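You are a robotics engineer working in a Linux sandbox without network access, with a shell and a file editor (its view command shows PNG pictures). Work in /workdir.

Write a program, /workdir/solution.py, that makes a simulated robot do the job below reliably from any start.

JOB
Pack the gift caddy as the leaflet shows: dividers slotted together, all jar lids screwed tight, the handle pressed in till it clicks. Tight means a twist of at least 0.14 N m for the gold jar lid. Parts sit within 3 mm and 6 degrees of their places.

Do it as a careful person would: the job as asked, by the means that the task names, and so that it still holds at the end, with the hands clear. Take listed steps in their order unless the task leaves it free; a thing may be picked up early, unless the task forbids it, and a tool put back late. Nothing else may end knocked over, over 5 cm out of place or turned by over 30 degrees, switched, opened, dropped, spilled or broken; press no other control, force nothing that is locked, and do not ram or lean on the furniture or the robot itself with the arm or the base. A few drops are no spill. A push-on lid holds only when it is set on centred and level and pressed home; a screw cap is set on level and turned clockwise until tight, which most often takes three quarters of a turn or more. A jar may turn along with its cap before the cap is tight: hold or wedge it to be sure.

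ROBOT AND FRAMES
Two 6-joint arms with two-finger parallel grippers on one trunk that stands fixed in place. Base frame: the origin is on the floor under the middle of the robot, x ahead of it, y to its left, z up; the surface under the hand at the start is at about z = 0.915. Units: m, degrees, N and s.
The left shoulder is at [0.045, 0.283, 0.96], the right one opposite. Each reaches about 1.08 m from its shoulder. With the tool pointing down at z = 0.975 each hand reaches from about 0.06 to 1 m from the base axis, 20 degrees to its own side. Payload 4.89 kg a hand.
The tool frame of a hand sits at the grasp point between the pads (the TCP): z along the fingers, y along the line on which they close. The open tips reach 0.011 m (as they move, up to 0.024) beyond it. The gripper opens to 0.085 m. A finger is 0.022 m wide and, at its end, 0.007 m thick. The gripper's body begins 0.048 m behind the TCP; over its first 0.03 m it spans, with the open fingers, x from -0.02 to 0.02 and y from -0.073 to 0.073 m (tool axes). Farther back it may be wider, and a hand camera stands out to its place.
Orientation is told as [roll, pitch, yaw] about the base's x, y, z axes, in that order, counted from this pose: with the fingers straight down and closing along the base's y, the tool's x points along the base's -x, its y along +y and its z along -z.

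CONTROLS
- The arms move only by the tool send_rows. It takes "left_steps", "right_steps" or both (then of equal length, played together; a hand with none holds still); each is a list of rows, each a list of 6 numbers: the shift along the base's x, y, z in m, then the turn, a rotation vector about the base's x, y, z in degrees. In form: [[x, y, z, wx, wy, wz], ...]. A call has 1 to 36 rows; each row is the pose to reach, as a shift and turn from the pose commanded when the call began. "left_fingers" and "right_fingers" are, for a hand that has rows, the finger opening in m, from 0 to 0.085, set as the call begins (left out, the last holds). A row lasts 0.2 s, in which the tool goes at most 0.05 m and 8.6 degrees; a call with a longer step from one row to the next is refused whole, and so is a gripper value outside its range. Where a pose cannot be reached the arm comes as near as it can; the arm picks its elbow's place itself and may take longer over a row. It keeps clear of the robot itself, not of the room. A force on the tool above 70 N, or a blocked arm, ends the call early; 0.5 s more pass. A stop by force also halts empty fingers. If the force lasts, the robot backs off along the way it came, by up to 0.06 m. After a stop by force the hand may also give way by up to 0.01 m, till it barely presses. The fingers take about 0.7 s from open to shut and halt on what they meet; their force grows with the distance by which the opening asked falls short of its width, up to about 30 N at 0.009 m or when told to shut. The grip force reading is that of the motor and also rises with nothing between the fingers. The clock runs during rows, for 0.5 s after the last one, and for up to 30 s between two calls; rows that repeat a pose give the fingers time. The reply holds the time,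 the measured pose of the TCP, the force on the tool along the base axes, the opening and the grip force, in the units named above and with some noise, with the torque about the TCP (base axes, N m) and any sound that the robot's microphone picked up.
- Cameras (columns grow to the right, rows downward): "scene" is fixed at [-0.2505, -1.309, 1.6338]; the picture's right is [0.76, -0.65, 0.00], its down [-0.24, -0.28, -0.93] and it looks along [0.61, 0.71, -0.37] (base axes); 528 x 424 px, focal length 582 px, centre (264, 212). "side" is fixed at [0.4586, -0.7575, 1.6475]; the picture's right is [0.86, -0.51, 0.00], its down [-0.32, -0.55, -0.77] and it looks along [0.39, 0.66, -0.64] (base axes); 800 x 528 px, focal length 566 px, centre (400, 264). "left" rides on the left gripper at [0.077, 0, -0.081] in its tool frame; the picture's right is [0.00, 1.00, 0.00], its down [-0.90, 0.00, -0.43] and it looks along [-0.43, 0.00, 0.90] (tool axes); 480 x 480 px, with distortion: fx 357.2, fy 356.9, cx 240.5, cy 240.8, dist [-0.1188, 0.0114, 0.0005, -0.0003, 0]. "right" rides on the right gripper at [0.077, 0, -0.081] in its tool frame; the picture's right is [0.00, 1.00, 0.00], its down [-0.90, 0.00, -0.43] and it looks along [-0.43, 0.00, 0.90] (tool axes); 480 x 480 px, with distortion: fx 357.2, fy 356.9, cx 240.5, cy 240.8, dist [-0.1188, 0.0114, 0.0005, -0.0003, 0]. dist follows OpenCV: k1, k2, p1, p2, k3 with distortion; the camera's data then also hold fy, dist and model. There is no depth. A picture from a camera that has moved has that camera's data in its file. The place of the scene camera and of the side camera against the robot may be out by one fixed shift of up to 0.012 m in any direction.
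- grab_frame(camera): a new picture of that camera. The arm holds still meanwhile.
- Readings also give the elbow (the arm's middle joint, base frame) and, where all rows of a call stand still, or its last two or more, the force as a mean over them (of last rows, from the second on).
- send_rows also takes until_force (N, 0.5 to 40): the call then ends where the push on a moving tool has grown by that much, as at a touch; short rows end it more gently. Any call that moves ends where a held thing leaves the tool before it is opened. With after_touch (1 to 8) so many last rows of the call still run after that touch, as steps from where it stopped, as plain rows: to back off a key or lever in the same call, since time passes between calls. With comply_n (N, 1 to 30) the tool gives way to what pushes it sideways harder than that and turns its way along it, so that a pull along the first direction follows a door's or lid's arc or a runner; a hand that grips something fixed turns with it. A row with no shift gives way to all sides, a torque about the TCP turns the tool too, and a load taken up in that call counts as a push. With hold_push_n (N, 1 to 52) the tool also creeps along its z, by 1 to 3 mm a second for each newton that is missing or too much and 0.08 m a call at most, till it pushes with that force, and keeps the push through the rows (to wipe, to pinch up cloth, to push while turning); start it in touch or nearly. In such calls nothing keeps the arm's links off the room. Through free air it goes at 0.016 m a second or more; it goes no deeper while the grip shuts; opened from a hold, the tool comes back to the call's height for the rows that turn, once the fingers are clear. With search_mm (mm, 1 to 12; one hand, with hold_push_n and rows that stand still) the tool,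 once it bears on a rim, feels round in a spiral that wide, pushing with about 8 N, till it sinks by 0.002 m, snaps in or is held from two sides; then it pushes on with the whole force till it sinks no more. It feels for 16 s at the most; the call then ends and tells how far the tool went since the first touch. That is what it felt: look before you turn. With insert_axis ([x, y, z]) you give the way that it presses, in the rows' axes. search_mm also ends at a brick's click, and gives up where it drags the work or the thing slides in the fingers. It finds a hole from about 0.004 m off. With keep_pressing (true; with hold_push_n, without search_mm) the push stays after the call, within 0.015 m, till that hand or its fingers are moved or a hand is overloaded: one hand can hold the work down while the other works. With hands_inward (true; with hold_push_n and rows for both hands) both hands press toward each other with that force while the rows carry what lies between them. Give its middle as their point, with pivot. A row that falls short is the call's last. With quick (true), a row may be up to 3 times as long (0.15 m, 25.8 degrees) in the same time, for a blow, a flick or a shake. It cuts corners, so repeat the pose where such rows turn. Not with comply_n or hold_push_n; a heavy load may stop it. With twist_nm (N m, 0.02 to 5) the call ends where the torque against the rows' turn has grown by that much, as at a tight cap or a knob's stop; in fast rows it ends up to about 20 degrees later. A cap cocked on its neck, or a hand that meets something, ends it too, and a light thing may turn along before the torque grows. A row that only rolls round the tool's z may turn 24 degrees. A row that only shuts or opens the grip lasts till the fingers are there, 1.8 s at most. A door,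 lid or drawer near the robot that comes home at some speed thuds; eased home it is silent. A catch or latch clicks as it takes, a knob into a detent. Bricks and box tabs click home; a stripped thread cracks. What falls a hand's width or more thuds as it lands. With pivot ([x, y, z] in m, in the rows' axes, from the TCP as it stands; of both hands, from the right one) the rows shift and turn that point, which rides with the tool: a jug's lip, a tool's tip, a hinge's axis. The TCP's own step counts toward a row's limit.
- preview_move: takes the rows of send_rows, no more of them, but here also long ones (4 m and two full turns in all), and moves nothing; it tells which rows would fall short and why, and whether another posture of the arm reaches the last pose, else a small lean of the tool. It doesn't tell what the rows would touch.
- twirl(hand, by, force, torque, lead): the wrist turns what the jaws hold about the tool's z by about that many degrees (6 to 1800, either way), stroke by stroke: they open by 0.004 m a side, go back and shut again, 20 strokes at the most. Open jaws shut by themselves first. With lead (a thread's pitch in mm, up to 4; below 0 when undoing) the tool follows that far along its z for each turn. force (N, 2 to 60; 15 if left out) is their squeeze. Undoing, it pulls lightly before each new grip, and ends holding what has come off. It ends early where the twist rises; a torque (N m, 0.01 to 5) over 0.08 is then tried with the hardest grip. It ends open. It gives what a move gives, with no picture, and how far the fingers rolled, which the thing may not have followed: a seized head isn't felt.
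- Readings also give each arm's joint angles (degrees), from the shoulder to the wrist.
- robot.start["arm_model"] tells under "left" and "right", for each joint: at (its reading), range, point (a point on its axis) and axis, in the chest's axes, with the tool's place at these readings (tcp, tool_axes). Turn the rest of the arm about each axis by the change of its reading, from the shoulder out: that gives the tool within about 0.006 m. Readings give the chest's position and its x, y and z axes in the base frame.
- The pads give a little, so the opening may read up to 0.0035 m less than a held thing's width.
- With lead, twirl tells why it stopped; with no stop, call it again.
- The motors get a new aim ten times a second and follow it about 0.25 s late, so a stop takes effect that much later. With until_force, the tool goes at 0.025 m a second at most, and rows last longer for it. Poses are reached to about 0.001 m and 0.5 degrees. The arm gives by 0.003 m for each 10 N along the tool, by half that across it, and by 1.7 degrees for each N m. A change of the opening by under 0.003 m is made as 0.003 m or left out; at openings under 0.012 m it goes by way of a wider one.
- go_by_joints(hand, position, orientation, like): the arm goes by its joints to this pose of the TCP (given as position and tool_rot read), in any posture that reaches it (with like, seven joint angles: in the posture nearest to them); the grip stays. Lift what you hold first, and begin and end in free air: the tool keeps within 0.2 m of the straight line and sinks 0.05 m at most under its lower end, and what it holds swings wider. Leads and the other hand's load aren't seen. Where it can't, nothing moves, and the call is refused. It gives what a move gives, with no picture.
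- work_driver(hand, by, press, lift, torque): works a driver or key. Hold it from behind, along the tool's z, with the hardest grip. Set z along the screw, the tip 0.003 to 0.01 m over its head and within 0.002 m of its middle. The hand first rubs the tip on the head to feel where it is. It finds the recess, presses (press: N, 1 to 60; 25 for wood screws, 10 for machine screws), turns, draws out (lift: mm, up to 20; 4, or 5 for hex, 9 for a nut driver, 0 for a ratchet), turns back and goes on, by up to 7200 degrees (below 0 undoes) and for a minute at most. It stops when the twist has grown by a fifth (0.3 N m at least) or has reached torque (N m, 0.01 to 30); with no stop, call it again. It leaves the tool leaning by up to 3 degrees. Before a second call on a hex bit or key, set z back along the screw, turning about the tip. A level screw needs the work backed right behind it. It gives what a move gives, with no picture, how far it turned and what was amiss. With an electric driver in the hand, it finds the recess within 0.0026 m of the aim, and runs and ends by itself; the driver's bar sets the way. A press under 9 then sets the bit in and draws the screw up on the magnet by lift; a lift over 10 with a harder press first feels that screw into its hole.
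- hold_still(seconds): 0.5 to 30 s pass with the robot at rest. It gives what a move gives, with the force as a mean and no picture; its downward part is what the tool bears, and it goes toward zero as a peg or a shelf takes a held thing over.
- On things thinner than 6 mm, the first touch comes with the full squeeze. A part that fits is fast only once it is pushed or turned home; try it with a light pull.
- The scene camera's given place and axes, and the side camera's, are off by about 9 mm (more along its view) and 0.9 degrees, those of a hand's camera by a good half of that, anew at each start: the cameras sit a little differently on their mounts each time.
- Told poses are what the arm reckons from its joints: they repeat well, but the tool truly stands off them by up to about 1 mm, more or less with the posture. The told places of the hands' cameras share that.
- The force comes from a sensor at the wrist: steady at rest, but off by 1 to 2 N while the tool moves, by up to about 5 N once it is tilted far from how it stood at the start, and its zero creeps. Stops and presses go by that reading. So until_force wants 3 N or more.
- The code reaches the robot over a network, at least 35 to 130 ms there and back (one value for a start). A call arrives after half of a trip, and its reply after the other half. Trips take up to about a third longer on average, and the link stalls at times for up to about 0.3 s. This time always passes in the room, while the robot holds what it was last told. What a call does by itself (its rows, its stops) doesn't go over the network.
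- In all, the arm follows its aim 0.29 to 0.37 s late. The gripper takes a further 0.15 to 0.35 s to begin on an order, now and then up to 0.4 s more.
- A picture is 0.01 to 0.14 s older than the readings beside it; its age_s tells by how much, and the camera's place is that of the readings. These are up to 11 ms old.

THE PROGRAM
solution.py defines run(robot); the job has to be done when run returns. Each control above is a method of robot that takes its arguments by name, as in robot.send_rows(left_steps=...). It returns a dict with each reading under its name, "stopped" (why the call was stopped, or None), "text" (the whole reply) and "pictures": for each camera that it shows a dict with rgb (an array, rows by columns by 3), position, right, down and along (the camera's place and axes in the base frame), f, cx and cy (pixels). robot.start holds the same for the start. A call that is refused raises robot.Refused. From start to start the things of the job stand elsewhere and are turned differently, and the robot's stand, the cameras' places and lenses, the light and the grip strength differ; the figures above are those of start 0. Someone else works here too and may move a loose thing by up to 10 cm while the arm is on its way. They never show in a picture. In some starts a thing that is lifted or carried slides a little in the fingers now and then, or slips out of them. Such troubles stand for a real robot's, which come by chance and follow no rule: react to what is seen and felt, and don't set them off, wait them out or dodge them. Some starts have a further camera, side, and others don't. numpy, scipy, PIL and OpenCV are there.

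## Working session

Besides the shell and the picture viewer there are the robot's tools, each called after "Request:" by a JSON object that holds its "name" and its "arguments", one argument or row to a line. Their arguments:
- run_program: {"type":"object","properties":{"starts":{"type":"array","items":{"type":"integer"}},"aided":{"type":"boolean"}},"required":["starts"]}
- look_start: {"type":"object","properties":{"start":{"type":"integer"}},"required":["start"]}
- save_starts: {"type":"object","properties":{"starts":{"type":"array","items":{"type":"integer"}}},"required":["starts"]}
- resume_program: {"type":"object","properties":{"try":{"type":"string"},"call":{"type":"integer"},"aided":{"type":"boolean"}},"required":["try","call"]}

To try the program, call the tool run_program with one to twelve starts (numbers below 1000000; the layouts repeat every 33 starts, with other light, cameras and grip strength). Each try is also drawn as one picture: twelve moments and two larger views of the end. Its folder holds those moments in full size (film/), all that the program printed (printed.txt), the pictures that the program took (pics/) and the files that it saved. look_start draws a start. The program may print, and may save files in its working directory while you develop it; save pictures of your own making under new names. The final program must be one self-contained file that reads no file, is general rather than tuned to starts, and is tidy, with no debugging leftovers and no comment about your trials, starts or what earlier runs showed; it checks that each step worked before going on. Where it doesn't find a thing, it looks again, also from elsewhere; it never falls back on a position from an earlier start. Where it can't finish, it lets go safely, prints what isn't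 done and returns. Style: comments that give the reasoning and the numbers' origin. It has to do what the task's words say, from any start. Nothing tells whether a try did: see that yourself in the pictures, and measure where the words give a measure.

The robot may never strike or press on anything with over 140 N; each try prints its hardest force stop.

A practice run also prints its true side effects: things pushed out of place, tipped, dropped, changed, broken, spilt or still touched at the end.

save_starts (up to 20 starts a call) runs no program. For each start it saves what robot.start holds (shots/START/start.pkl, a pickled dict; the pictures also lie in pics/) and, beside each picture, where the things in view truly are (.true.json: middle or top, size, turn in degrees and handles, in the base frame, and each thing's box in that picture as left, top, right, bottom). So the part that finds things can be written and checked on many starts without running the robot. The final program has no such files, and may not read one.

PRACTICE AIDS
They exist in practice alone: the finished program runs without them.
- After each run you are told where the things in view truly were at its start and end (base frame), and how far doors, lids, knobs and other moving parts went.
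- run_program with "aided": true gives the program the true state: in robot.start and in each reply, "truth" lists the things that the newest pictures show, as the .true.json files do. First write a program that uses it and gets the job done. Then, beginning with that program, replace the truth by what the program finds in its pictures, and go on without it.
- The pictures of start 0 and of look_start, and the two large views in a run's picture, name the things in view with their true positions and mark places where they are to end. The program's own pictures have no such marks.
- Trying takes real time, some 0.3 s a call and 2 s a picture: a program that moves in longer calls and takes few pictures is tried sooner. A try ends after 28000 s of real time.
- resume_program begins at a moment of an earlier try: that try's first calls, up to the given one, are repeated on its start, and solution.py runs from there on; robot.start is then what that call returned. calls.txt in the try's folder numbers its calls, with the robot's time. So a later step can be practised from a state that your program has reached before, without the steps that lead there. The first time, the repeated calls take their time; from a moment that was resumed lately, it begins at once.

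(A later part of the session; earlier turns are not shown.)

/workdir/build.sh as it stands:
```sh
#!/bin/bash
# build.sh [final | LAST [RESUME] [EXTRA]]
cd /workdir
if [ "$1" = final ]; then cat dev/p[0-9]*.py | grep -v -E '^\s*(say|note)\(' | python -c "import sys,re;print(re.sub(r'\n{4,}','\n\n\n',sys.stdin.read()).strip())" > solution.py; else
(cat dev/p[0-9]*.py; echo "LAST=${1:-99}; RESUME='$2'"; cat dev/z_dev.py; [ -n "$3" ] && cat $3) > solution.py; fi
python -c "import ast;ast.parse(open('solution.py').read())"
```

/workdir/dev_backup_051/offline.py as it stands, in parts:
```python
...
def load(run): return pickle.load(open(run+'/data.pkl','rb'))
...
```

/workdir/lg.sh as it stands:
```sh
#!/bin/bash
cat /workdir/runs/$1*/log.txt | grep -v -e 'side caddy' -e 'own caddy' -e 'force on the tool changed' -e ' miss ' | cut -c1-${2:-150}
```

Request:
{"name": "run_program", "arguments": {
  "starts": [1030,1031],
  "aided": true
}}

```text
start 1030: the program ran to its end; ended at 460 s after 218 calls; force stops 0; side effects: none; picture: runs/053_start1030/film.png
truly, at the start (base frame, m): pine gift caddy middle [0.753, 0.081, 0.983], turned 82.0 degrees; long card divider middle [0.881, 0.493, 0.945], turned -82.0 degrees; short card divider middle [0.811, 0.553, 0.945], turned -82.0 degrees; short card divider middle [0.757, 0.545, 0.945], turned -82.0 degrees; short card divider middle [0.703, 0.537, 0.945], turned -82.0 degrees; strawberry jam jar middle [0.846, -0.357, 0.957], turned -86.0 degrees; apricot jam jar middle [0.837, -0.218, 0.957], turned -86.0 degrees; blueberry jam jar middle [0.851, -0.427, 0.957], turned -86.0 degrees; mint jelly jar middle [0.841, -0.288, 0.957], turned -86.0 degrees; maple syrup bottle middle [0.915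, -0.248, 0.97], turned -86.0 degrees; blue tea tin middle [0.761, 0.399, 0.962], turned -82.0 degrees; teal cocoa tin middle [0.836, 0.41, 0.962], turned -82.0 degrees; honey bottle middle [0.921, -0.427, 0.97], turned -119.0 degrees; gold jar lid middle [0.765, -0.222, 0.93], turned -86.0 degrees; gold jar lid middle [0.77, -0.292, 0.93], turned -86.0 degrees; gold jar lid middle [0.774, -0.362, 0.93], turned -86.0 degrees
truly, at the end (base frame, m): pine gift caddy middle [0.585, 0.03, 0.983], turned 90.0 degrees; long card divider middle [0.881, 0.493, 0.945], turned -82.0 degrees; short card divider middle [0.811, 0.553, 0.945], turned -82.0 degrees; short card divider middle [0.757, 0.545, 0.945], turned -82.0 degrees; short card divider middle [0.703, 0.537, 0.945], turned -82.0 degrees; strawberry jam jar middle [0.846, -0.357, 0.957], turned -86.0 degrees; apricot jam jar middle [0.837, -0.218, 0.957], turned -86.0 degrees; blueberry jam jar middle [0.851, -0.427, 0.957], turned -86.0 degrees; mint jelly jar middle [0.841, -0.288, 0.957], turned -86.0 degrees; maple syrup bottle middle [0.915, -0.248, 0.97], turned -86.0 degrees; blue tea tin middle [0.554, -0.001, 0.961], turned -180.0 degrees; teal cocoa tin middle [0.554, 0.059, 0.961], turned -90.0 degrees; honey bottle middle [0.921, -0.427, 0.97], turned -119.0 degrees; gold jar lid middle [0.765, -0.222, 0.93], turned -86.0 degrees; gold jar lid middle [0.77, -0.292, 0.93], turned -86.0 degrees; gold jar lid middle [0.774, -0.362, 0.93], turned -86.0 degrees
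[]

start 1031: the program ran to its end; ended at 400 s after 167 calls; force stops 0; side effects: none; picture: runs/053_start1031/film.png
truly, at the start (base frame, m): pine gift caddy middle [0.756, 0.091, 0.983], turned -176.0 degrees; long card divider middle [0.877, 0.423, 0.945], turned -85.0 degrees; short card divider middle [0.812, 0.487, 0.945], turned -85.0 degrees; short card divider middle [0.757, 0.483, 0.945], turned -85.0 degrees; short card divider middle [0.702, 0.478, 0.945], turned -85.0 degrees; strawberry jam jar middle [0.847, -0.398, 0.957], turned -81.0 degrees; apricot jam jar middle [0.824, -0.26, 0.957], turned -81.0 degrees; blueberry jam jar middle [0.858, -0.468, 0.957], turned -81.0 degrees; mint jelly jar middle [0.836, -0.329, 0.957], turned -81.0 degrees; maple syrup bottle middle [0.905, -0.283, 0.97], turned -81.0 degrees; blue tea tin middle [0.752, 0.337, 0.962], turned -85.0 degrees; teal cocoa tin middle [0.827, 0.343, 0.962], turned -85.0 degrees; honey bottle middle [0.928, -0.421, 0.97], turned -81.0 degrees; gold jar lid middle [0.753, -0.272, 0.93], turned -81.0 degrees; gold jar lid middle [0.765, -0.341, 0.93], turned -81.0 degrees; gold jar lid middle [0.776, -0.41, 0.93], turned -81.0 degrees
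truly, at the end (base frame, m): pine gift caddy middle [0.585, 0.031, 0.983], turned 90.0 degrees; long card divider middle [0.877, 0.423, 0.945], turned -85.0 degrees; short card divider middle [0.812, 0.487, 0.945], turned -85.0 degrees; short card divider middle [0.757, 0.483, 0.945], turned -85.0 degrees; short card divider middle [0.702, 0.478, 0.945], turned -85.0 degrees; strawberry jam jar middle [0.847, -0.398, 0.957], turned -81.0 degrees; apricot jam jar middle [0.824, -0.26, 0.957], turned -81.0 degrees; blueberry jam jar middle [0.858, -0.468, 0.957], turned -81.0 degrees; mint jelly jar middle [0.836, -0.329, 0.957], turned -81.0 degrees; maple syrup bottle middle [0.905, -0.283, 0.97], turned -81.0 degrees; blue tea tin middle [0.556, 0.001, 0.961], turned -180.0 degrees; teal cocoa tin middle [0.554, 0.061, 0.961], turned 0.0 degrees; honey bottle middle [0.928, -0.421, 0.97], turned -81.0 degrees; gold jar lid middle [0.753, -0.272, 0.93], turned -81.0 degrees; gold jar lid middle [0.765, -0.341, 0.93], turned -81.0 degrees; gold jar lid middle [0.776, -0.41, 0.93], turned -81.0 degrees
[]
```

```bash
cd /workdir; cp tmp/final_051.py solution.py; ./lg.sh 053 140 | grep -E 'tin|TROUBLE|Error' | grep -v -e held -e rivals -e packed -e plan
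```

```text
#46  cocoa tin r=0.35 [0.8372 0.4109 0.924 ] 7.3 t0.0 err [ 1.2  0.9 -0.8] -0.7 tilt 0
#46  tea tin r=0.43 [0.7604 0.3997 0.924 ] 8.6 t0.0 err [-0.6  0.7 -0.8] 0.6 tilt 0
#91 hover cocoa tin r=0.42 [0.8358 0.4111 0.9241] 8.3 t0.1 err [-0.3  1.  -0.7] 0.3 tilt 0
#95 grip cocoa tin 0.0460 t 178.8000
#108  cocoa tin r=0.50 [0.5957 0.3254 0.938 ] 79.4 t90.0 err [-1.6  0.6 -0. ] -0.6 tilt 90
#111 hover cocoa tin r=0.68 [0.5962 0.3244 0.938 ] 80.2 t90.0 err [-1.1  0.  -0. ] 0.2 tilt 90
#115 grip cocoa tin 0.0488 t 234.5000
#123 hover cocoa tin r=0.40 [0.6215 0.3213 0.915 ] 100.3 t0.1 err [ 1.5  1.3 -0.8] 0.3 tilt 0
#127 grip cocoa tin 0.0467 t 261.7000
#147 grip cocoa tin 0.0467 t 307.0000
#156 hover tea tin r=0.58 [0.7602 0.4    0.924 ] 7.9 t0.1 err [-0.8  1.  -0.7] -0.1 tilt 0
#160 grip tea tin 0.0464 t 332.9000
#173  tea tin r=0.40 [0.5961 0.316  0.938 ] 99.6 t90.0 err [-1.2  0.2 -0. ] -0.4 tilt 90
#176 hover tea tin r=0.59 [0.597  0.316  0.9379] 99.8 t90.0 err [-0.3  0.4 -0. ] -0.2 tilt 90
#180 grip tea tin 0.0485 t 384.9000
#188 hover tea tin r=0.37 [0.6191 0.3207 0.9151] 99.6 t0.1 err [-1.   0.7 -0.7] -0.4 tilt 0
#192 grip tea tin 0.0467 t 411.6000
#212 grip tea tin 0.0467 t 452.9000
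#46  cocoa tin r=0.46 [0.828  0.3429 0.924 ] 4.2 t0.0 err [ 1.  -0.1 -0.8] -0.8 tilt 0
#46  tea tin r=0.53 [0.7521 0.3368 0.924 ] 5.4 t0.0 err [ 0.1 -0.2 -0.7] 0.4 tilt 0
#65 hover cocoa tin r=0.53 [0.8281 0.3431 0.924 ] 4.8 t0.0 err [ 1.1  0.1 -0.7] -0.2 tilt 0
#69 grip cocoa tin 0.0461 t 149.6000
#82  cocoa tin r=0.60 [0.6529 0.3249 0.938 ] 153.7 t90.0 err [ 0.3 -1.   0. ] -36.3 tilt 90
#85 hover cocoa tin r=0.41 [0.6547 0.3258 0.9379] 116.9 t90.0 err [ 2.   0.1 -0.1] 16.9 tilt 90
#89 grip cocoa tin 0.0468 t 205.3000
#97 hover cocoa tin r=0.61 [0.6207 0.3194 0.915 ] 59.4 t0.0 err [ 0.7 -0.6 -0.7] -0.6 tilt 0
#101 grip cocoa tin 0.0468 t 237.8000
#117 hover tea tin r=0.60 [0.7519 0.3369 0.924 ] 4.6 t0.0 err [-0.1 -0.1 -0.7] -0.4 tilt 0
#121 grip tea tin 0.0461 t 286.7000
#134  tea tin r=0.55 [0.5903 0.3142 0.938 ] 100.0 t90.0 err [ 1.  -0.4 -0. ] -0.0 tilt 90
#137 hover tea tin r=0.53 [0.5904 0.3148 0.9381] 99.9 t90.0 err [1.1 0.2 0.1] -0.1 tilt 90
#141 grip tea tin 0.0484 t 340.3000
#149 hover tea tin r=0.60 [0.6199 0.3196 0.915 ] 100.1 t0.0 err [-0.1 -0.4 -0.7] 0.1 tilt 0
#153 grip tea tin 0.0468 t 367.4000
```

```bash
cd /workdir; ./build.sh final; python tmp/lint.py; diff solution.py tmp/final_051.py; cp solution.py tmp/final_054.py; cp -r dev dev_backup_054
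```

```text
unused top run
1060c1060
<            all_round(0.047, [(0, 0, 42), (0, 0, 20)], every[::9], (0.012, 0.004)))
---
>            all_round(0.044, [(0, 0, 42), (0, 0, 20)], every[::9], (0.012, 0.004)))
```

Request:
{"name": "run_program", "arguments": {
  "starts": [198,199,200,201,202,203,204,205,206,207,208,209]
}}

```text
start 198: the program ran to its end; ended at 1618 s after 731 calls; force stops 0; side effects: none; picture: runs/054_start198/film.png
truly, at the start (base frame, m): pine gift caddy middle [0.733, 0.084, 0.983], turned -172.0 degrees; long card divider middle [0.884, 0.473, 0.945], turned -81.0 degrees; short card divider middle [0.814, 0.533, 0.945], turned -81.0 degrees; short card divider middle [0.76, 0.524, 0.945], turned -81.0 degrees; short card divider middle [0.705, 0.515, 0.945], turned -81.0 degrees; strawberry jam jar middle [0.853, -0.345, 0.957], turned -85.0 degrees; apricot jam jar middle [0.841, -0.206, 0.957], turned -85.0 degrees; blueberry jam jar middle [0.85, -0.443, 0.957], turned 177.0 degrees; mint jelly jar middle [0.847, -0.276, 0.957], turned -85.0 degrees; maple syrup bottle middle [0.92, -0.234, 0.97], turned -85.0 degrees; blue tea tin middle [0.766, 0.378, 0.962], turned -81.0 degrees; teal cocoa tin middle [0.841, 0.39, 0.962], turned -81.0 degrees; honey bottle middle [0.917, -0.4, 0.97], turned 97.0 degrees; gold jar lid middle [0.769, -0.212, 0.93], turned -85.0 degrees; gold jar lid middle [0.775, -0.282, 0.93], turned -85.0 degrees; gold jar lid middle [0.781, -0.352, 0.93], turned -85.0 degrees
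truly, at the end (base frame, m): pine gift caddy middle [0.586, 0.029, 0.983], turned 89.0 degrees; long card divider middle [0.586, 0.029, 0.944], turned 89.0 degrees; short card divider middle [0.585, -0.031, 0.944], turned 179.0 degrees; short card divider middle [0.586, 0.029, 0.944], turned 179.0 degrees; short card divider middle [0.587, 0.089, 0.944], turned 179.0 degrees; strawberry jam jar middle [0.616, -0.062, 0.956], turned -60.0 degrees; apricot jam jar middle [0.616, -0.001, 0.956], turned -61.0 degrees; blueberry jam jar middle [0.616, 0.06, 0.956], turned -99.0 degrees; mint jelly jar middle [0.618, 0.118, 0.956], turned -120.0 degrees; maple syrup bottle middle [0.555, -0.06, 0.969], turned -95.0 degrees; blue tea tin middle [0.555, 0.0, 0.961], turned -91.0 degrees; teal cocoa tin middle [0.556, 0.059, 0.961], turned -91.0 degrees; honey bottle middle [0.558, 0.12, 0.969], turned 141.0 degrees; gold jar lid middle [0.616, -0.001, 0.986], turned 38.0 degrees; gold jar lid middle [0.616, -0.062, 0.986], turned 68.0 degrees; gold jar lid middle [0.616, 0.06, 0.986], turned 96.0 degrees
The caddy is packed.

start 199: the program ran to its end; ended at 1544 s after 665 calls; force stops 0; side effects: none; picture: runs/054_start199/film.png
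truly, at the start (base frame, m): pine gift caddy middle [0.718, 0.072, 0.983], turned -166.0 degrees; long card divider middle [0.863, 0.456, 0.945], turned -102.0 degrees; short card divider middle [0.819, 0.537, 0.945], turned -102.0 degrees; short card divider middle [0.765, 0.549, 0.945], turned -102.0 degrees; short card divider middle [0.711, 0.56, 0.945], turned -102.0 degrees; strawberry jam jar middle [0.832, -0.36, 0.957], turned -90.0 degrees; apricot jam jar middle [0.832, -0.22, 0.957], turned -90.0 degrees; blueberry jam jar middle [0.83, -0.447, 0.957], turned -27.0 degrees; mint jelly jar middle [0.832, -0.29, 0.957], turned -90.0 degrees; maple syrup bottle middle [0.908, -0.255, 0.97], turned -90.0 degrees; blue tea tin middle [0.718, 0.41, 0.962], turned -102.0 degrees; teal cocoa tin middle [0.792, 0.395, 0.962], turned -102.0 degrees; honey bottle middle [0.915, -0.429, 0.97], turned -117.0 degrees; gold jar lid middle [0.76, -0.22, 0.93], turned -90.0 degrees; gold jar lid middle [0.76, -0.29, 0.93], turned -90.0 degrees; gold jar lid middle [0.76, -0.36, 0.93], turned -90.0 degrees
truly, at the end (base frame, m): pine gift caddy middle [0.586, 0.032, 0.983], turned 90.0 degrees; long card divider middle [0.586, 0.032, 0.944], turned 90.0 degrees; short card divider middle [0.587, 0.093, 0.944], turned 180.0 degrees; short card divider middle [0.586, 0.032, 0.944], turned 180.0 degrees; short card divider middle [0.585, -0.028, 0.944], turned 180.0 degrees; strawberry jam jar middle [0.616, -0.058, 0.956], turned -48.0 degrees; apricot jam jar middle [0.617, 0.003, 0.956], turned -63.0 degrees; blueberry jam jar middle [0.616, 0.063, 0.956], turned 21.0 degrees; mint jelly jar middle [0.617, 0.122, 0.956], turned -119.0 degrees; maple syrup bottle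 middle [0.556, -0.058, 0.969], turned -101.0 degrees; blue tea tin middle [0.556, 0.003, 0.961], turned 180.0 degrees; teal cocoa tin middle [0.556, 0.062, 0.961], turned -90.0 degrees; honey bottle middle [0.556, 0.123, 0.969], turned -67.0 degrees; gold jar lid middle [0.616, 0.063, 0.986], turned 33.0 degrees; gold jar lid middle [0.617, 0.003, 0.986], turned 74.0 degrees; gold jar lid middle [0.616, -0.058, 0.986], turned 66.0 degrees
The caddy is packed.

start 200: the program ran to its end; ended at 1434 s after 624 calls; force stops 0; side effects: none; picture: runs/054_start200/film.png
truly, at the start (base frame, m): pine gift caddy middle [0.771, 0.236, 0.983], turned -86.0 degrees; long card divider middle [0.905, 0.575, 0.945], turned -98.0 degrees; short card divider middle [0.856, 0.653, 0.945], turned -98.0 degrees; short card divider middle [0.801, 0.661, 0.945], turned -98.0 degrees; short card divider middle [0.747, 0.668, 0.945], turned -98.0 degrees; strawberry jam jar middle [0.83, -0.235, 0.957], turned -93.0 degrees; apricot jam jar middle [0.838, -0.096, 0.957], turned -93.0 degrees; blueberry jam jar middle [0.813, -0.327, 0.957], turned 96.0 degrees; mint jelly jar middle [0.834, -0.165, 0.957], turned -93.0 degrees; maple syrup bottle middle [0.912, -0.135, 0.97], turned -93.0 degrees; blue tea tin middle [0.764, 0.52, 0.962], turned -98.0 degrees; teal cocoa tin middle [0.839, 0.509, 0.962], turned -98.0 degrees; honey bottle middle [0.904, -0.275, 0.97], turned -93.0 degrees; gold jar lid middle [0.766, -0.091, 0.93], turned -93.0 degrees; gold jar lid middle [0.762, -0.161, 0.93], turned -93.0 degrees; gold jar lid middle [0.758, -0.231, 0.93], turned -93.0 degrees
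truly, at the end (base frame, m): pine gift caddy middle [0.586, 0.033, 0.983], turned 90.0 degrees; long card divider middle [0.586, 0.033, 0.944], turned 90.0 degrees; short card divider middle [0.587, 0.093, 0.944], turned 180.0 degrees; short card divider middle [0.586, 0.033, 0.944], turned 180.0 degrees; short card divider middle [0.586, -0.027, 0.944], turned 180.0 degrees; strawberry jam jar middle [0.617, -0.057, 0.956], turned -65.0 degrees; apricot jam jar middle [0.616, 0.004, 0.956], turned -72.0 degrees; blueberry jam jar middle [0.617, 0.064, 0.956], turned 133.0 degrees; mint jelly jar middle [0.617, 0.123, 0.956], turned -135.0 degrees; maple syrup bottle middle [0.556, -0.058, 0.969], turned -105.0 degrees; blue tea tin middle [0.556, 0.003, 0.961], turned 180.0 degrees; teal cocoa tin middle [0.557, 0.063, 0.961], turned -90.0 degrees; honey bottle middle [0.556, 0.124, 0.969], turned -54.0 degrees; gold jar lid middle [0.616, 0.004, 0.986], turned 22.0 degrees; gold jar lid middle [0.617, -0.057, 0.986], turned 1.0 degrees; gold jar lid middle [0.617, 0.123, 0.986], turned 88.0 degrees
The caddy is packed.

start 201: the program ran to its end; ended at 1448 s after 619 calls; force stops 0; side effects: none; picture: runs/054_start201/film.png
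truly, at the start (base frame, m): pine gift caddy middle [0.806, 0.137, 0.983], turned -91.0 degrees; long card divider middle [0.887, 0.49, 0.945], turned -85.0 degrees; short card divider middle [0.821, 0.555, 0.945], turned -85.0 degrees; short card divider middle [0.766, 0.55, 0.945], turned -85.0 degrees; short card divider middle [0.712, 0.545, 0.945], turned -85.0 degrees; strawberry jam jar middle [0.829, -0.335, 0.957], turned -96.0 degrees; apricot jam jar middle [0.844, -0.196, 0.957], turned -96.0 degrees; blueberry jam jar middle [0.821, -0.405, 0.957], turned -96.0 degrees; mint jelly jar middle [0.836, -0.266, 0.957], turned -96.0 degrees; maple syrup bottle middle [0.916, -0.239, 0.97], turned -96.0 degrees; blue tea tin middle [0.762, 0.404, 0.962], turned -85.0 degrees; teal cocoa tin middle [0.838, 0.411, 0.962], turned -85.0 degrees; honey bottle middle [0.9, -0.439, 0.97], turned -10.0 degrees; gold jar lid middle [0.772, -0.188, 0.93], turned -96.0 degrees; gold jar lid middle [0.765, -0.258, 0.93], turned -96.0 degrees; gold jar lid middle [0.757, -0.328, 0.93], turned -96.0 degrees
truly, at the end (base frame, m): pine gift caddy middle [0.585, 0.032, 0.983], turned 90.0 degrees; long card divider middle [0.585, 0.032, 0.944], turned 90.0 degrees; short card divider middle [0.585, -0.028, 0.944], turned -180.0 degrees; short card divider middle [0.585, 0.092, 0.944], turned -180.0 degrees; short card divider middle [0.585, 0.032, 0.944], turned 180.0 degrees; strawberry jam jar middle [0.616, -0.057, 0.956], turned -63.0 degrees; apricot jam jar middle [0.615, 0.003, 0.956], turned -66.0 degrees; blueberry jam jar middle [0.615, 0.063, 0.956], turned -45.0 degrees; mint jelly jar middle [0.616, 0.123, 0.956], turned -142.0 degrees; maple syrup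 bottle middle [0.555, -0.059, 0.969], turned -107.0 degrees; blue tea tin middle [0.554, 0.002, 0.961], turned -180.0 degrees; teal cocoa tin middle [0.555, 0.062, 0.961], turned -90.0 degrees; honey bottle middle [0.555, 0.123, 0.969], turned 36.0 degrees; gold jar lid middle [0.616, 0.123, 0.986], turned 77.0 degrees; gold jar lid middle [0.615, 0.063, 0.986], turned 17.0 degrees; gold jar lid middle [0.616, -0.057, 0.986], turned 9.0 degrees
The caddy is packed.

start 202: the program ran to its end; ended at 1573 s after 680 calls; force stops 0; side effects: none; picture: runs/054_start202/film.png
truly, at the start (base frame, m): pine gift caddy middle [0.747, 0.168, 0.983], turned 15.0 degrees; long card divider middle [0.879, 0.593, 0.945], turned -81.0 degrees; short card divider middle [0.809, 0.652, 0.945], turned -81.0 degrees; short card divider middle [0.755, 0.644, 0.945], turned -81.0 degrees; short card divider middle [0.7, 0.635, 0.945], turned -81.0 degrees; strawberry jam jar middle [0.838, -0.25, 0.957], turned -94.0 degrees; apricot jam jar middle [0.847, -0.111, 0.957], turned -94.0 degrees; blueberry jam jar middle [0.925, -0.36, 0.957], turned 171.0 degrees; mint jelly jar middle [0.842, -0.181, 0.957], turned -94.0 degrees; maple syrup bottle middle [0.921, -0.151, 0.97], turned -94.0 degrees; blue tea tin middle [0.761, 0.498, 0.962], turned -81.0 degrees; teal cocoa tin middle [0.836, 0.51, 0.962], turned -81.0 degrees; honey bottle middle [0.911, -0.29, 0.97], turned -94.0 degrees; gold jar lid middle [0.775, -0.106, 0.93], turned -94.0 degrees; gold jar lid middle [0.771, -0.176, 0.93], turned -94.0 degrees; gold jar lid middle [0.766, -0.246, 0.93], turned -94.0 degrees
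truly, at the end (base frame, m): pine gift caddy middle [0.586, 0.029, 0.983], turned 89.0 degrees; long card divider middle [0.586, 0.029, 0.944], turned 89.0 degrees; short card divider middle [0.586, -0.031, 0.944], turned 179.0 degrees; short card divider middle [0.587, 0.089, 0.944], turned 179.0 degrees; short card divider middle [0.587, 0.029, 0.944], turned 179.0 degrees; strawberry jam jar middle [0.616, -0.062, 0.956], turned -67.0 degrees; apricot jam jar middle [0.616, -0.001, 0.956], turned -76.0 degrees; blueberry jam jar middle [0.617, 0.058, 0.956], turned 137.0 degrees; mint jelly jar middle [0.617, 0.118, 0.956], turned -146.0 degrees; maple syrup bottle middle [0.554, -0.061, 0.969], turned -104.0 degrees; blue tea tin middle [0.556, 0.0, 0.961], turned 179.0 degrees; teal cocoa tin middle [0.557, 0.059, 0.961], turned -91.0 degrees; honey bottle middle [0.556, 0.12, 0.969], turned -55.0 degrees; gold jar lid middle [0.616, -0.062, 0.986], turned -1.0 degrees; gold jar lid middle [0.617, 0.118, 0.986], turned 81.0 degrees; gold jar lid middle [0.616, -0.001, 0.986], turned 8.0 degrees
The caddy is packed.

start 203: the program ran to its end; ended at 1385 s after 612 calls; force stops 0; side effects: none; picture: runs/054_start203/film.png
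truly, at the start (base frame, m): pine gift caddy middle [0.75, 0.013, 0.983], turned 40.0 degrees; long card divider middle [0.874, 0.387, 0.945], turned -93.0 degrees; short card divider middle [0.818, 0.461, 0.945], turned -93.0 degrees; short card divider middle [0.763, 0.464, 0.945], turned -93.0 degrees; short card divider middle [0.708, 0.467, 0.945], turned -93.0 degrees; strawberry jam jar middle [0.829, -0.424, 0.957], turned -83.0 degrees; apricot jam jar middle [0.813, -0.285, 0.957], turned -83.0 degrees; blueberry jam jar middle [0.837, -0.494, 0.957], turned -83.0 degrees; mint jelly jar middle [0.821, -0.354, 0.957], turned -83.0 degrees; maple syrup bottle middle [0.893, -0.311, 0.97], turned -83.0 degrees; blue tea tin middle [0.738, 0.32, 0.962], turned -93.0 degrees; teal cocoa tin middle [0.813, 0.316, 0.962], turned -93.0 degrees; honey bottle middle [0.923, -0.42, 0.97], turned -173.0 degrees; gold jar lid middle [0.742, -0.293, 0.93], turned -83.0 degrees; gold jar lid middle [0.75, -0.363, 0.93], turned -83.0 degrees; gold jar lid middle [0.758, -0.432, 0.93], turned -83.0 degrees
truly, at the end (base frame, m): pine gift caddy middle [0.586, 0.028, 0.983], turned 90.0 degrees; long card divider middle [0.586, 0.028, 0.944], turned 90.0 degrees; short card divider middle [0.587, 0.088, 0.944], turned 180.0 degrees; short card divider middle [0.586, 0.028, 0.944], turned 180.0 degrees; short card divider middle [0.586, -0.032, 0.944], turned 180.0 degrees; strawberry jam jar middle [0.617, -0.062, 0.956], turned -46.0 degrees; apricot jam jar middle [0.617, -0.001, 0.956], turned -44.0 degrees; blueberry jam jar middle [0.617, 0.059, 0.956], turned -23.0 degrees; mint jelly jar middle [0.617, 0.118, 0.956], turned -108.0 degrees; maple syrup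 bottle middle [0.554, -0.063, 0.969], turned -114.0 degrees; blue tea tin middle [0.556, -0.003, 0.961], turned 180.0 degrees; teal cocoa tin middle [0.556, 0.057, 0.961], turned -90.0 degrees; honey bottle middle [0.556, 0.119, 0.969], turned -123.0 degrees; gold jar lid middle [0.617, -0.062, 0.986], turned 72.0 degrees; gold jar lid middle [0.617, -0.001, 0.986], turned 70.0 degrees; gold jar lid middle [0.617, 0.059, 0.986], turned 73.0 degrees
The caddy is packed.

start 204: the program ran to its end; ended at 1761 s after 750 calls; force stops 0; side effects: none; picture: runs/054_start204/film.png
truly, at the start (base frame, m): pine gift caddy middle [0.796, 0.184, 0.983], turned -87.0 degrees; long card divider middle [0.873, 0.533, 0.945], turned -89.0 degrees; short card divider middle [0.812, 0.602, 0.945], turned -89.0 degrees; short card divider middle [0.757, 0.601, 0.945], turned -89.0 degrees; short card divider middle [0.702, 0.601, 0.945], turned -89.0 degrees; strawberry jam jar middle [0.825, -0.292, 0.957], turned -93.0 degrees; apricot jam jar middle [0.833, -0.152, 0.957], turned -93.0 degrees; blueberry jam jar middle [0.821, -0.362, 0.957], turned -93.0 degrees; mint jelly jar middle [0.829, -0.222, 0.957], turned -93.0 degrees; maple syrup bottle middle [0.907, -0.191, 0.97], turned -93.0 degrees; blue tea tin middle [0.742, 0.456, 0.962], turned -89.0 degrees; teal cocoa tin middle [0.818, 0.457, 0.962], turned -89.0 degrees; honey bottle middle [0.908, -0.404, 0.97], turned 161.0 degrees; gold jar lid middle [0.762, -0.148, 0.93], turned -93.0 degrees; gold jar lid middle [0.758, -0.218, 0.93], turned -93.0 degrees; gold jar lid middle [0.754, -0.288, 0.93], turned -93.0 degrees
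truly, at the end (base frame, m): pine gift caddy middle [0.586, 0.032, 0.983], turned 90.0 degrees; long card divider middle [0.586, 0.032, 0.944], turned 90.0 degrees; short card divider middle [0.586, 0.032, 0.944], turned -180.0 degrees; short card divider middle [0.587, -0.028, 0.944], turned -180.0 degrees; short card divider middle [0.586, 0.092, 0.944], turned -180.0 degrees; strawberry jam jar middle [0.616, -0.058, 0.956], turned -62.0 degrees; apricot jam jar middle [0.616, 0.003, 0.956], turned -72.0 degrees; blueberry jam jar middle [0.616, 0.062, 0.956], turned -41.0 degrees; mint jelly jar middle [0.617, 0.123, 0.956], turned -134.0 degrees; maple syrup bottle middle [0.555, -0.057, 0.969], turned -113.0 degrees; blue tea tin middle [0.557, 0.003, 0.961], turned 180.0 degrees; teal cocoa tin middle [0.556, 0.062, 0.961], turned -90.0 degrees; honey bottle middle [0.555, 0.123, 0.969], turned -150.0 degrees; gold jar lid middle [0.616, 0.003, 0.986], turned -68.0 degrees; gold jar lid middle [0.617, 0.123, 0.986], turned 80.0 degrees; gold jar lid middle [0.616, -0.058, 0.986], turned 0.0 degrees
The caddy is packed.

start 205: the program ran to its end; ended at 1907 s after 814 calls; force stops 0; side effects: none; picture: runs/054_start205/film.png
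truly, at the start (base frame, m): pine gift caddy middle [0.753, 0.081, 0.983], turned 82.0 degrees; long card divider middle [0.881, 0.493, 0.945], turned -82.0 degrees; short card divider middle [0.811, 0.553, 0.945], turned -82.0 degrees; short card divider middle [0.757, 0.545, 0.945], turned -82.0 degrees; short card divider middle [0.703, 0.537, 0.945], turned -82.0 degrees; strawberry jam jar middle [0.846, -0.357, 0.957], turned -86.0 degrees; apricot jam jar middle [0.837, -0.218, 0.957], turned -86.0 degrees; blueberry jam jar middle [0.851, -0.427, 0.957], turned -86.0 degrees; mint jelly jar middle [0.841, -0.288, 0.957], turned -86.0 degrees; maple syrup bottle middle [0.915, -0.248, 0.97], turned -86.0 degrees; blue tea tin middle [0.761, 0.399, 0.962], turned -82.0 degrees; teal cocoa tin middle [0.836, 0.41, 0.962], turned -82.0 degrees; honey bottle middle [0.921, -0.427, 0.97], turned -119.0 degrees; gold jar lid middle [0.765, -0.222, 0.93], turned -86.0 degrees; gold jar lid middle [0.77, -0.292, 0.93], turned -86.0 degrees; gold jar lid middle [0.774, -0.362, 0.93], turned -86.0 degrees
truly, at the end (base frame, m): pine gift caddy middle [0.582, 0.031, 0.983], turned 90.0 degrees; long card divider middle [0.582, 0.031, 0.944], turned 90.0 degrees; short card divider middle [0.582, 0.031, 0.944], turned 180.0 degrees; short card divider middle [0.583, 0.091, 0.944], turned 180.0 degrees; short card divider middle [0.581, -0.029, 0.944], turned 180.0 degrees; strawberry jam jar middle [0.611, -0.059, 0.956], turned -49.0 degrees; apricot jam jar middle [0.613, 0.001, 0.956], turned -53.0 degrees; blueberry jam jar middle [0.613, 0.062, 0.956], turned -39.0 degrees; mint jelly jar middle [0.613, 0.12, 0.956], turned -123.0 degrees; maple syrup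 bottle middle [0.551, -0.059, 0.969], turned -97.0 degrees; blue tea tin middle [0.551, 0.001, 0.961], turned -1.0 degrees; teal cocoa tin middle [0.552, 0.06, 0.961], turned -90.0 degrees; honey bottle middle [0.552, 0.122, 0.969], turned -73.0 degrees; gold jar lid middle [0.613, 0.062, 0.986], turned 38.0 degrees; gold jar lid middle [0.613, 0.001, 0.986], turned 81.0 degrees; gold jar lid middle [0.613, 0.12, 0.986], turned 103.0 degrees
The caddy is packed.

start 206: the program ran to its end; ended at 1603 s after 675 calls; force stops 0; side effects: none; picture: runs/054_start206/film.png
truly, at the start (base frame, m): pine gift caddy middle [0.756, 0.091, 0.983], turned -176.0 degrees; long card divider middle [0.877, 0.422, 0.945], turned -85.0 degrees; short card divider middle [0.812, 0.487, 0.945], turned -85.0 degrees; short card divider middle [0.757, 0.483, 0.945], turned -85.0 degrees; short card divider middle [0.702, 0.478, 0.945], turned -85.0 degrees; strawberry jam jar middle [0.847, -0.399, 0.957], turned -81.0 degrees; apricot jam jar middle [0.824, -0.261, 0.957], turned -81.0 degrees; blueberry jam jar middle [0.858, -0.468, 0.957], turned -81.0 degrees; mint jelly jar middle [0.836, -0.33, 0.957], turned -81.0 degrees; maple syrup bottle middle [0.905, -0.283, 0.97], turned -81.0 degrees; blue tea tin middle [0.752, 0.337, 0.962], turned -85.0 degrees; teal cocoa tin middle [0.827, 0.343, 0.962], turned -85.0 degrees; honey bottle middle [0.928, -0.421, 0.97], turned -81.0 degrees; gold jar lid middle [0.753, -0.272, 0.93], turned -81.0 degrees; gold jar lid middle [0.765, -0.341, 0.93], turned -81.0 degrees; gold jar lid middle [0.776, -0.41, 0.93], turned -81.0 degrees
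truly, at the end (base frame, m): pine gift caddy middle [0.586, 0.029, 0.983], turned 90.0 degrees; long card divider middle [0.586, 0.029, 0.944], turned 90.0 degrees; short card divider middle [0.586, -0.031, 0.944], turned -180.0 degrees; short card divider middle [0.586, 0.09, 0.944], turned -180.0 degrees; short card divider middle [0.586, 0.029, 0.944], turned -180.0 degrees; strawberry jam jar middle [0.617, -0.061, 0.956], turned -43.0 degrees; apricot jam jar middle [0.616, -0.001, 0.956], turned -56.0 degrees; blueberry jam jar middle [0.616, 0.058, 0.956], turned -41.0 degrees; mint jelly jar middle [0.616, 0.12, 0.956], turned -108.0 degrees; maple syrup bottle middle [0.556, -0.062, 0.969], turned -91.0 degrees; blue tea tin middle [0.555, -0.002, 0.961], turned 180.0 degrees; teal cocoa tin middle [0.557, 0.059, 0.961], turned -90.0 degrees; honey bottle middle [0.556, 0.119, 0.969], turned -32.0 degrees; gold jar lid middle [0.616, 0.058, 0.986], turned 53.0 degrees; gold jar lid middle [0.616, -0.001, 0.986], turned 54.0 degrees; gold jar lid middle [0.617, -0.061, 0.986], turned 73.0 degrees
The caddy is packed.

start 207: the program ran to its end; ended at 1739 s after 744 calls; force stops 0; side effects: none; picture: runs/054_start207/film.png
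truly, at the start (base frame, m): pine gift caddy middle [0.759, 0.107, 0.983], turned 13.0 degrees; long card divider middle [0.909, 0.488, 0.945], turned -89.0 degrees; short card divider middle [0.848, 0.557, 0.945], turned -89.0 degrees; short card divider middle [0.793, 0.555, 0.945], turned -89.0 degrees; short card divider middle [0.738, 0.554, 0.945], turned -89.0 degrees; strawberry jam jar middle [0.824, -0.34, 0.957], turned -89.0 degrees; apricot jam jar middle [0.821, -0.2, 0.957], turned -89.0 degrees; blueberry jam jar middle [0.876, -0.447, 0.957], turned 98.0 degrees; mint jelly jar middle [0.822, -0.27, 0.957], turned -89.0 degrees; maple syrup bottle middle [0.897, -0.233, 0.97], turned -89.0 degrees; blue tea tin middle [0.779, 0.41, 0.962], turned -89.0 degrees; teal cocoa tin middle [0.855, 0.412, 0.962], turned -89.0 degrees; honey bottle middle [0.901, -0.373, 0.97], turned -89.0 degrees; gold jar lid middle [0.749, -0.202, 0.93], turned -89.0 degrees; gold jar lid middle [0.75, -0.272, 0.93], turned -89.0 degrees; gold jar lid middle [0.752, -0.342, 0.93], turned -89.0 degrees
truly, at the end (base frame, m): pine gift caddy middle [0.585, 0.031, 0.983], turned 90.0 degrees; long card divider middle [0.585, 0.031, 0.944], turned -90.0 degrees; short card divider middle [0.585, 0.031, 0.944], turned 180.0 degrees; short card divider middle [0.585, 0.092, 0.944], turned -180.0 degrees; short card divider middle [0.586, -0.029, 0.944], turned -180.0 degrees; strawberry jam jar middle [0.617, -0.059, 0.956], turned -61.0 degrees; apricot jam jar middle [0.617, 0.001, 0.956], turned -68.0 degrees; blueberry jam jar middle [0.617, 0.062, 0.956], turned 138.0 degrees; mint jelly jar middle [0.616, 0.121, 0.956], turned -127.0 degrees; maple syrup bottle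 middle [0.556, -0.059, 0.969], turned -98.0 degrees; blue tea tin middle [0.555, 0.001, 0.961], turned -180.0 degrees; teal cocoa tin middle [0.555, 0.062, 0.961], turned -90.0 degrees; honey bottle middle [0.554, 0.122, 0.969], turned -39.0 degrees; gold jar lid middle [0.616, 0.121, 0.986], turned 87.0 degrees; gold jar lid middle [0.617, 0.001, 0.986], turned 16.0 degrees; gold jar lid middle [0.617, 0.062, 0.986], turned 48.0 degrees
The caddy is packed.

start 208: the program ran to its end; ended at 1480 s after 653 calls; force stops 0; side effects: none; picture: runs/054_start208/film.png
truly, at the start (base frame, m): pine gift caddy middle [0.742, 0.074, 0.983], turned 83.0 degrees; long card divider middle [0.896, 0.483, 0.945], turned -94.0 degrees; short card divider middle [0.841, 0.557, 0.945], turned -94.0 degrees; short card divider middle [0.786, 0.56, 0.945], turned -94.0 degrees; short card divider middle [0.731, 0.564, 0.945], turned -94.0 degrees; strawberry jam jar middle [0.836, -0.315, 0.957], turned -91.0 degrees; apricot jam jar middle [0.839, -0.175, 0.957], turned -91.0 degrees; blueberry jam jar middle [0.905, -0.473, 0.939], turned -179.0 degrees; mint jelly jar middle [0.838, -0.245, 0.957], turned -91.0 degrees; maple syrup bottle middle [0.914, -0.212, 0.97], turned -91.0 degrees; blue tea tin middle [0.76, 0.417, 0.962], turned -94.0 degrees; teal cocoa tin middle [0.835, 0.412, 0.962], turned -94.0 degrees; honey bottle middle [0.929, -0.352, 0.97], turned 3.0 degrees; gold jar lid middle [0.767, -0.174, 0.93], turned -91.0 degrees; gold jar lid middle [0.766, -0.243, 0.93], turned -91.0 degrees; gold jar lid middle [0.764, -0.313, 0.93], turned -91.0 degrees
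truly, at the end (base frame, m): pine gift caddy middle [0.586, 0.032, 0.983], turned 90.0 degrees; long card divider middle [0.586, 0.032, 0.944], turned 90.0 degrees; short card divider middle [0.586, 0.033, 0.944], turned 180.0 degrees; short card divider middle [0.586, 0.093, 0.944], turned 180.0 degrees; short card divider middle [0.585, -0.027, 0.944], turned 180.0 degrees; strawberry jam jar middle [0.617, -0.057, 0.956], turned -63.0 degrees; apricot jam jar middle [0.616, 0.003, 0.956], turned -75.0 degrees; blueberry jam jar middle [0.617, 0.063, 0.956], turned -6.0 degrees; mint jelly jar middle [0.616, 0.122, 0.956], turned -122.0 degrees; maple syrup bottle middle [0.556, -0.059, 0.969], turned -101.0 degrees; blue tea tin middle [0.556, 0.003, 0.961], turned 180.0 degrees; teal cocoa tin middle [0.556, 0.063, 0.961], turned -90.0 degrees; honey bottle middle [0.556, 0.122, 0.969], turned 41.0 degrees; gold jar lid middle [0.617, 0.063, 0.986], turned 35.0 degrees; gold jar lid middle [0.616, 0.003, 0.986], turned 13.0 degrees; gold jar lid middle [0.617, -0.057, 0.986], turned 64.0 degrees
The caddy is packed.

start 209: the program ran to its end; ended at 1542 s after 663 calls; force stops 0; side effects: none; picture: runs/054_start209/film.png
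truly, at the start (base frame, m): pine gift caddy middle [0.773, 0.247, 0.983], turned 15.0 degrees; long card divider middle [0.887, 0.609, 0.945], turned -79.0 degrees; short card divider middle [0.814, 0.666, 0.945], turned -79.0 degrees; short card divider middle [0.76, 0.655, 0.945], turned -79.0 degrees; short card divider middle [0.706, 0.644, 0.945], turned -79.0 degrees; strawberry jam jar middle [0.832, -0.26, 0.957], turned -90.0 degrees; apricot jam jar middle [0.832, -0.12, 0.957], turned -90.0 degrees; blueberry jam jar middle [0.822, -0.348, 0.957], turned 174.0 degrees; mint jelly jar middle [0.832, -0.19, 0.957], turned -90.0 degrees; maple syrup bottle middle [0.908, -0.155, 0.97], turned -90.0 degrees; blue tea tin middle [0.772, 0.509, 0.962], turned -79.0 degrees; teal cocoa tin middle [0.847, 0.524, 0.962], turned -79.0 degrees; honey bottle middle [0.913, -0.311, 0.97], turned 47.0 degrees; gold jar lid middle [0.76, -0.12, 0.93], turned -90.0 degrees; gold jar lid middle [0.76, -0.19, 0.93], turned -90.0 degrees; gold jar lid middle [0.76, -0.26, 0.93], turned -90.0 degrees
truly, at the end (base frame, m): pine gift caddy middle [0.586, 0.029, 0.983], turned 90.0 degrees; long card divider middle [0.586, 0.029, 0.944], turned 90.0 degrees; short card divider middle [0.585, 0.029, 0.944], turned -180.0 degrees; short card divider middle [0.586, 0.09, 0.944], turned -180.0 degrees; short card divider middle [0.585, -0.031, 0.944], turned -180.0 degrees; strawberry jam jar middle [0.617, -0.061, 0.956], turned -65.0 degrees; apricot jam jar middle [0.617, -0.001, 0.956], turned -71.0 degrees; blueberry jam jar middle [0.616, 0.059, 0.956], turned -145.0 degrees; mint jelly jar middle [0.616, 0.12, 0.956], turned -130.0 degrees; maple syrup bottle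 middle [0.555, -0.061, 0.969], turned -110.0 degrees; blue tea tin middle [0.556, -0.001, 0.961], turned 90.0 degrees; teal cocoa tin middle [0.556, 0.06, 0.961], turned -90.0 degrees; honey bottle middle [0.554, 0.12, 0.969], turned 86.0 degrees; gold jar lid middle [0.617, -0.061, 0.986], turned 7.0 degrees; gold jar lid middle [0.617, -0.001, 0.986], turned 14.0 degrees; gold jar lid middle [0.616, 0.059, 0.986], turned 54.0 degrees
The caddy is packed.
```

```bash
cd /workdir; cmp solution.py tmp/final_054.py && cmp solution.py runs/054_start209/solution.py && echo same; python - <<'EOF'
import cv2,glob,json,numpy as np
num=lambda s:int(s.split('/')[-1].split('_')[0])
ims=[]
for d in sorted(glob.glob('runs/054_*')):
    f=sorted(glob.glob(d+'/pics/*_left.json'),key=num)[-1]; j=json.load(open(f)); v=np.array([0.59,0.03,0.98])-j['position']; z=v@j['along']
    u=(j['cx']+357*(v@j['right'])/z, j['cy']+357*(v@j['down'])/z)
    a=cv2.getRectSubPix(cv2.imread(f[:-5]+'.png'),(300,220),u)[::-1,::-1].copy(); cv2.putText(a,d[-3:],(4,18),0,0.55,(0,255,255),2)
    b=cv2.imread(sorted(glob.glob(d+'/pics/*.png'),key=num)[-1])[::-1,::-1][110:,110:370]
    ims.append(np.hstack([a,cv2.resize(b,(155,220),interpolation=cv2.INTER_AREA)]))
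cv2.imwrite('tmp/a.png',np.vstack([np.hstack(ims[i:i+3]) for i in range(0,12,3)]))
ims=[]
for d in sorted(glob.glob('runs/054_*')):
    ps=[p for p in sorted(glob.glob(d+'/pics/*.json'),key=num) if num(p)>0]; i=23
    while i<len(ps)-5:
        js=[json.load(open(p)) for p in ps[i:i+3]]; hands={p.split('_')[-1] for p in ps[i:i+3]}
        P=[np.array(j['position'])+0.37*np.array(j['along']) for j in js]
        if len(hands)==1 and max(np.linalg.norm(P[0]-P[1]),np.linalg.norm(P[1]-P[2]))<0.05 and np.linalg.norm(np.array(js[0]['position'])-js[2]['position'])>0.12:
            if np.hypot(P[1][0]-0.585,P[1][1]-0.03)<=0.03:
                pair=[]
                for p in (ps[i-1],ps[i+4]):
                    im=cv2.resize(cv2.imread(p[:-5]+'.png')[::-1,::-1].copy(),(210,210),interpolation=cv2.INTER_AREA); cv2.putText(im,d[-3:]+' '+p.split('/')[-1][:5],(3,14),0,0.45,(0,255,255),1); pair.append(im)
                ims.append(np.hstack(pair+[np.zeros((210,8,3),np.uint8)]))
            i+=3
        else: i+=1
while len(ims)%4: ims.append(ims[0]*0)
cv2.imwrite('tmp/b.png',np.vstack([np.hstack(ims[i:i+4]) for i in range(0,len(ims),4)]))
EOF
```

```text
same
```

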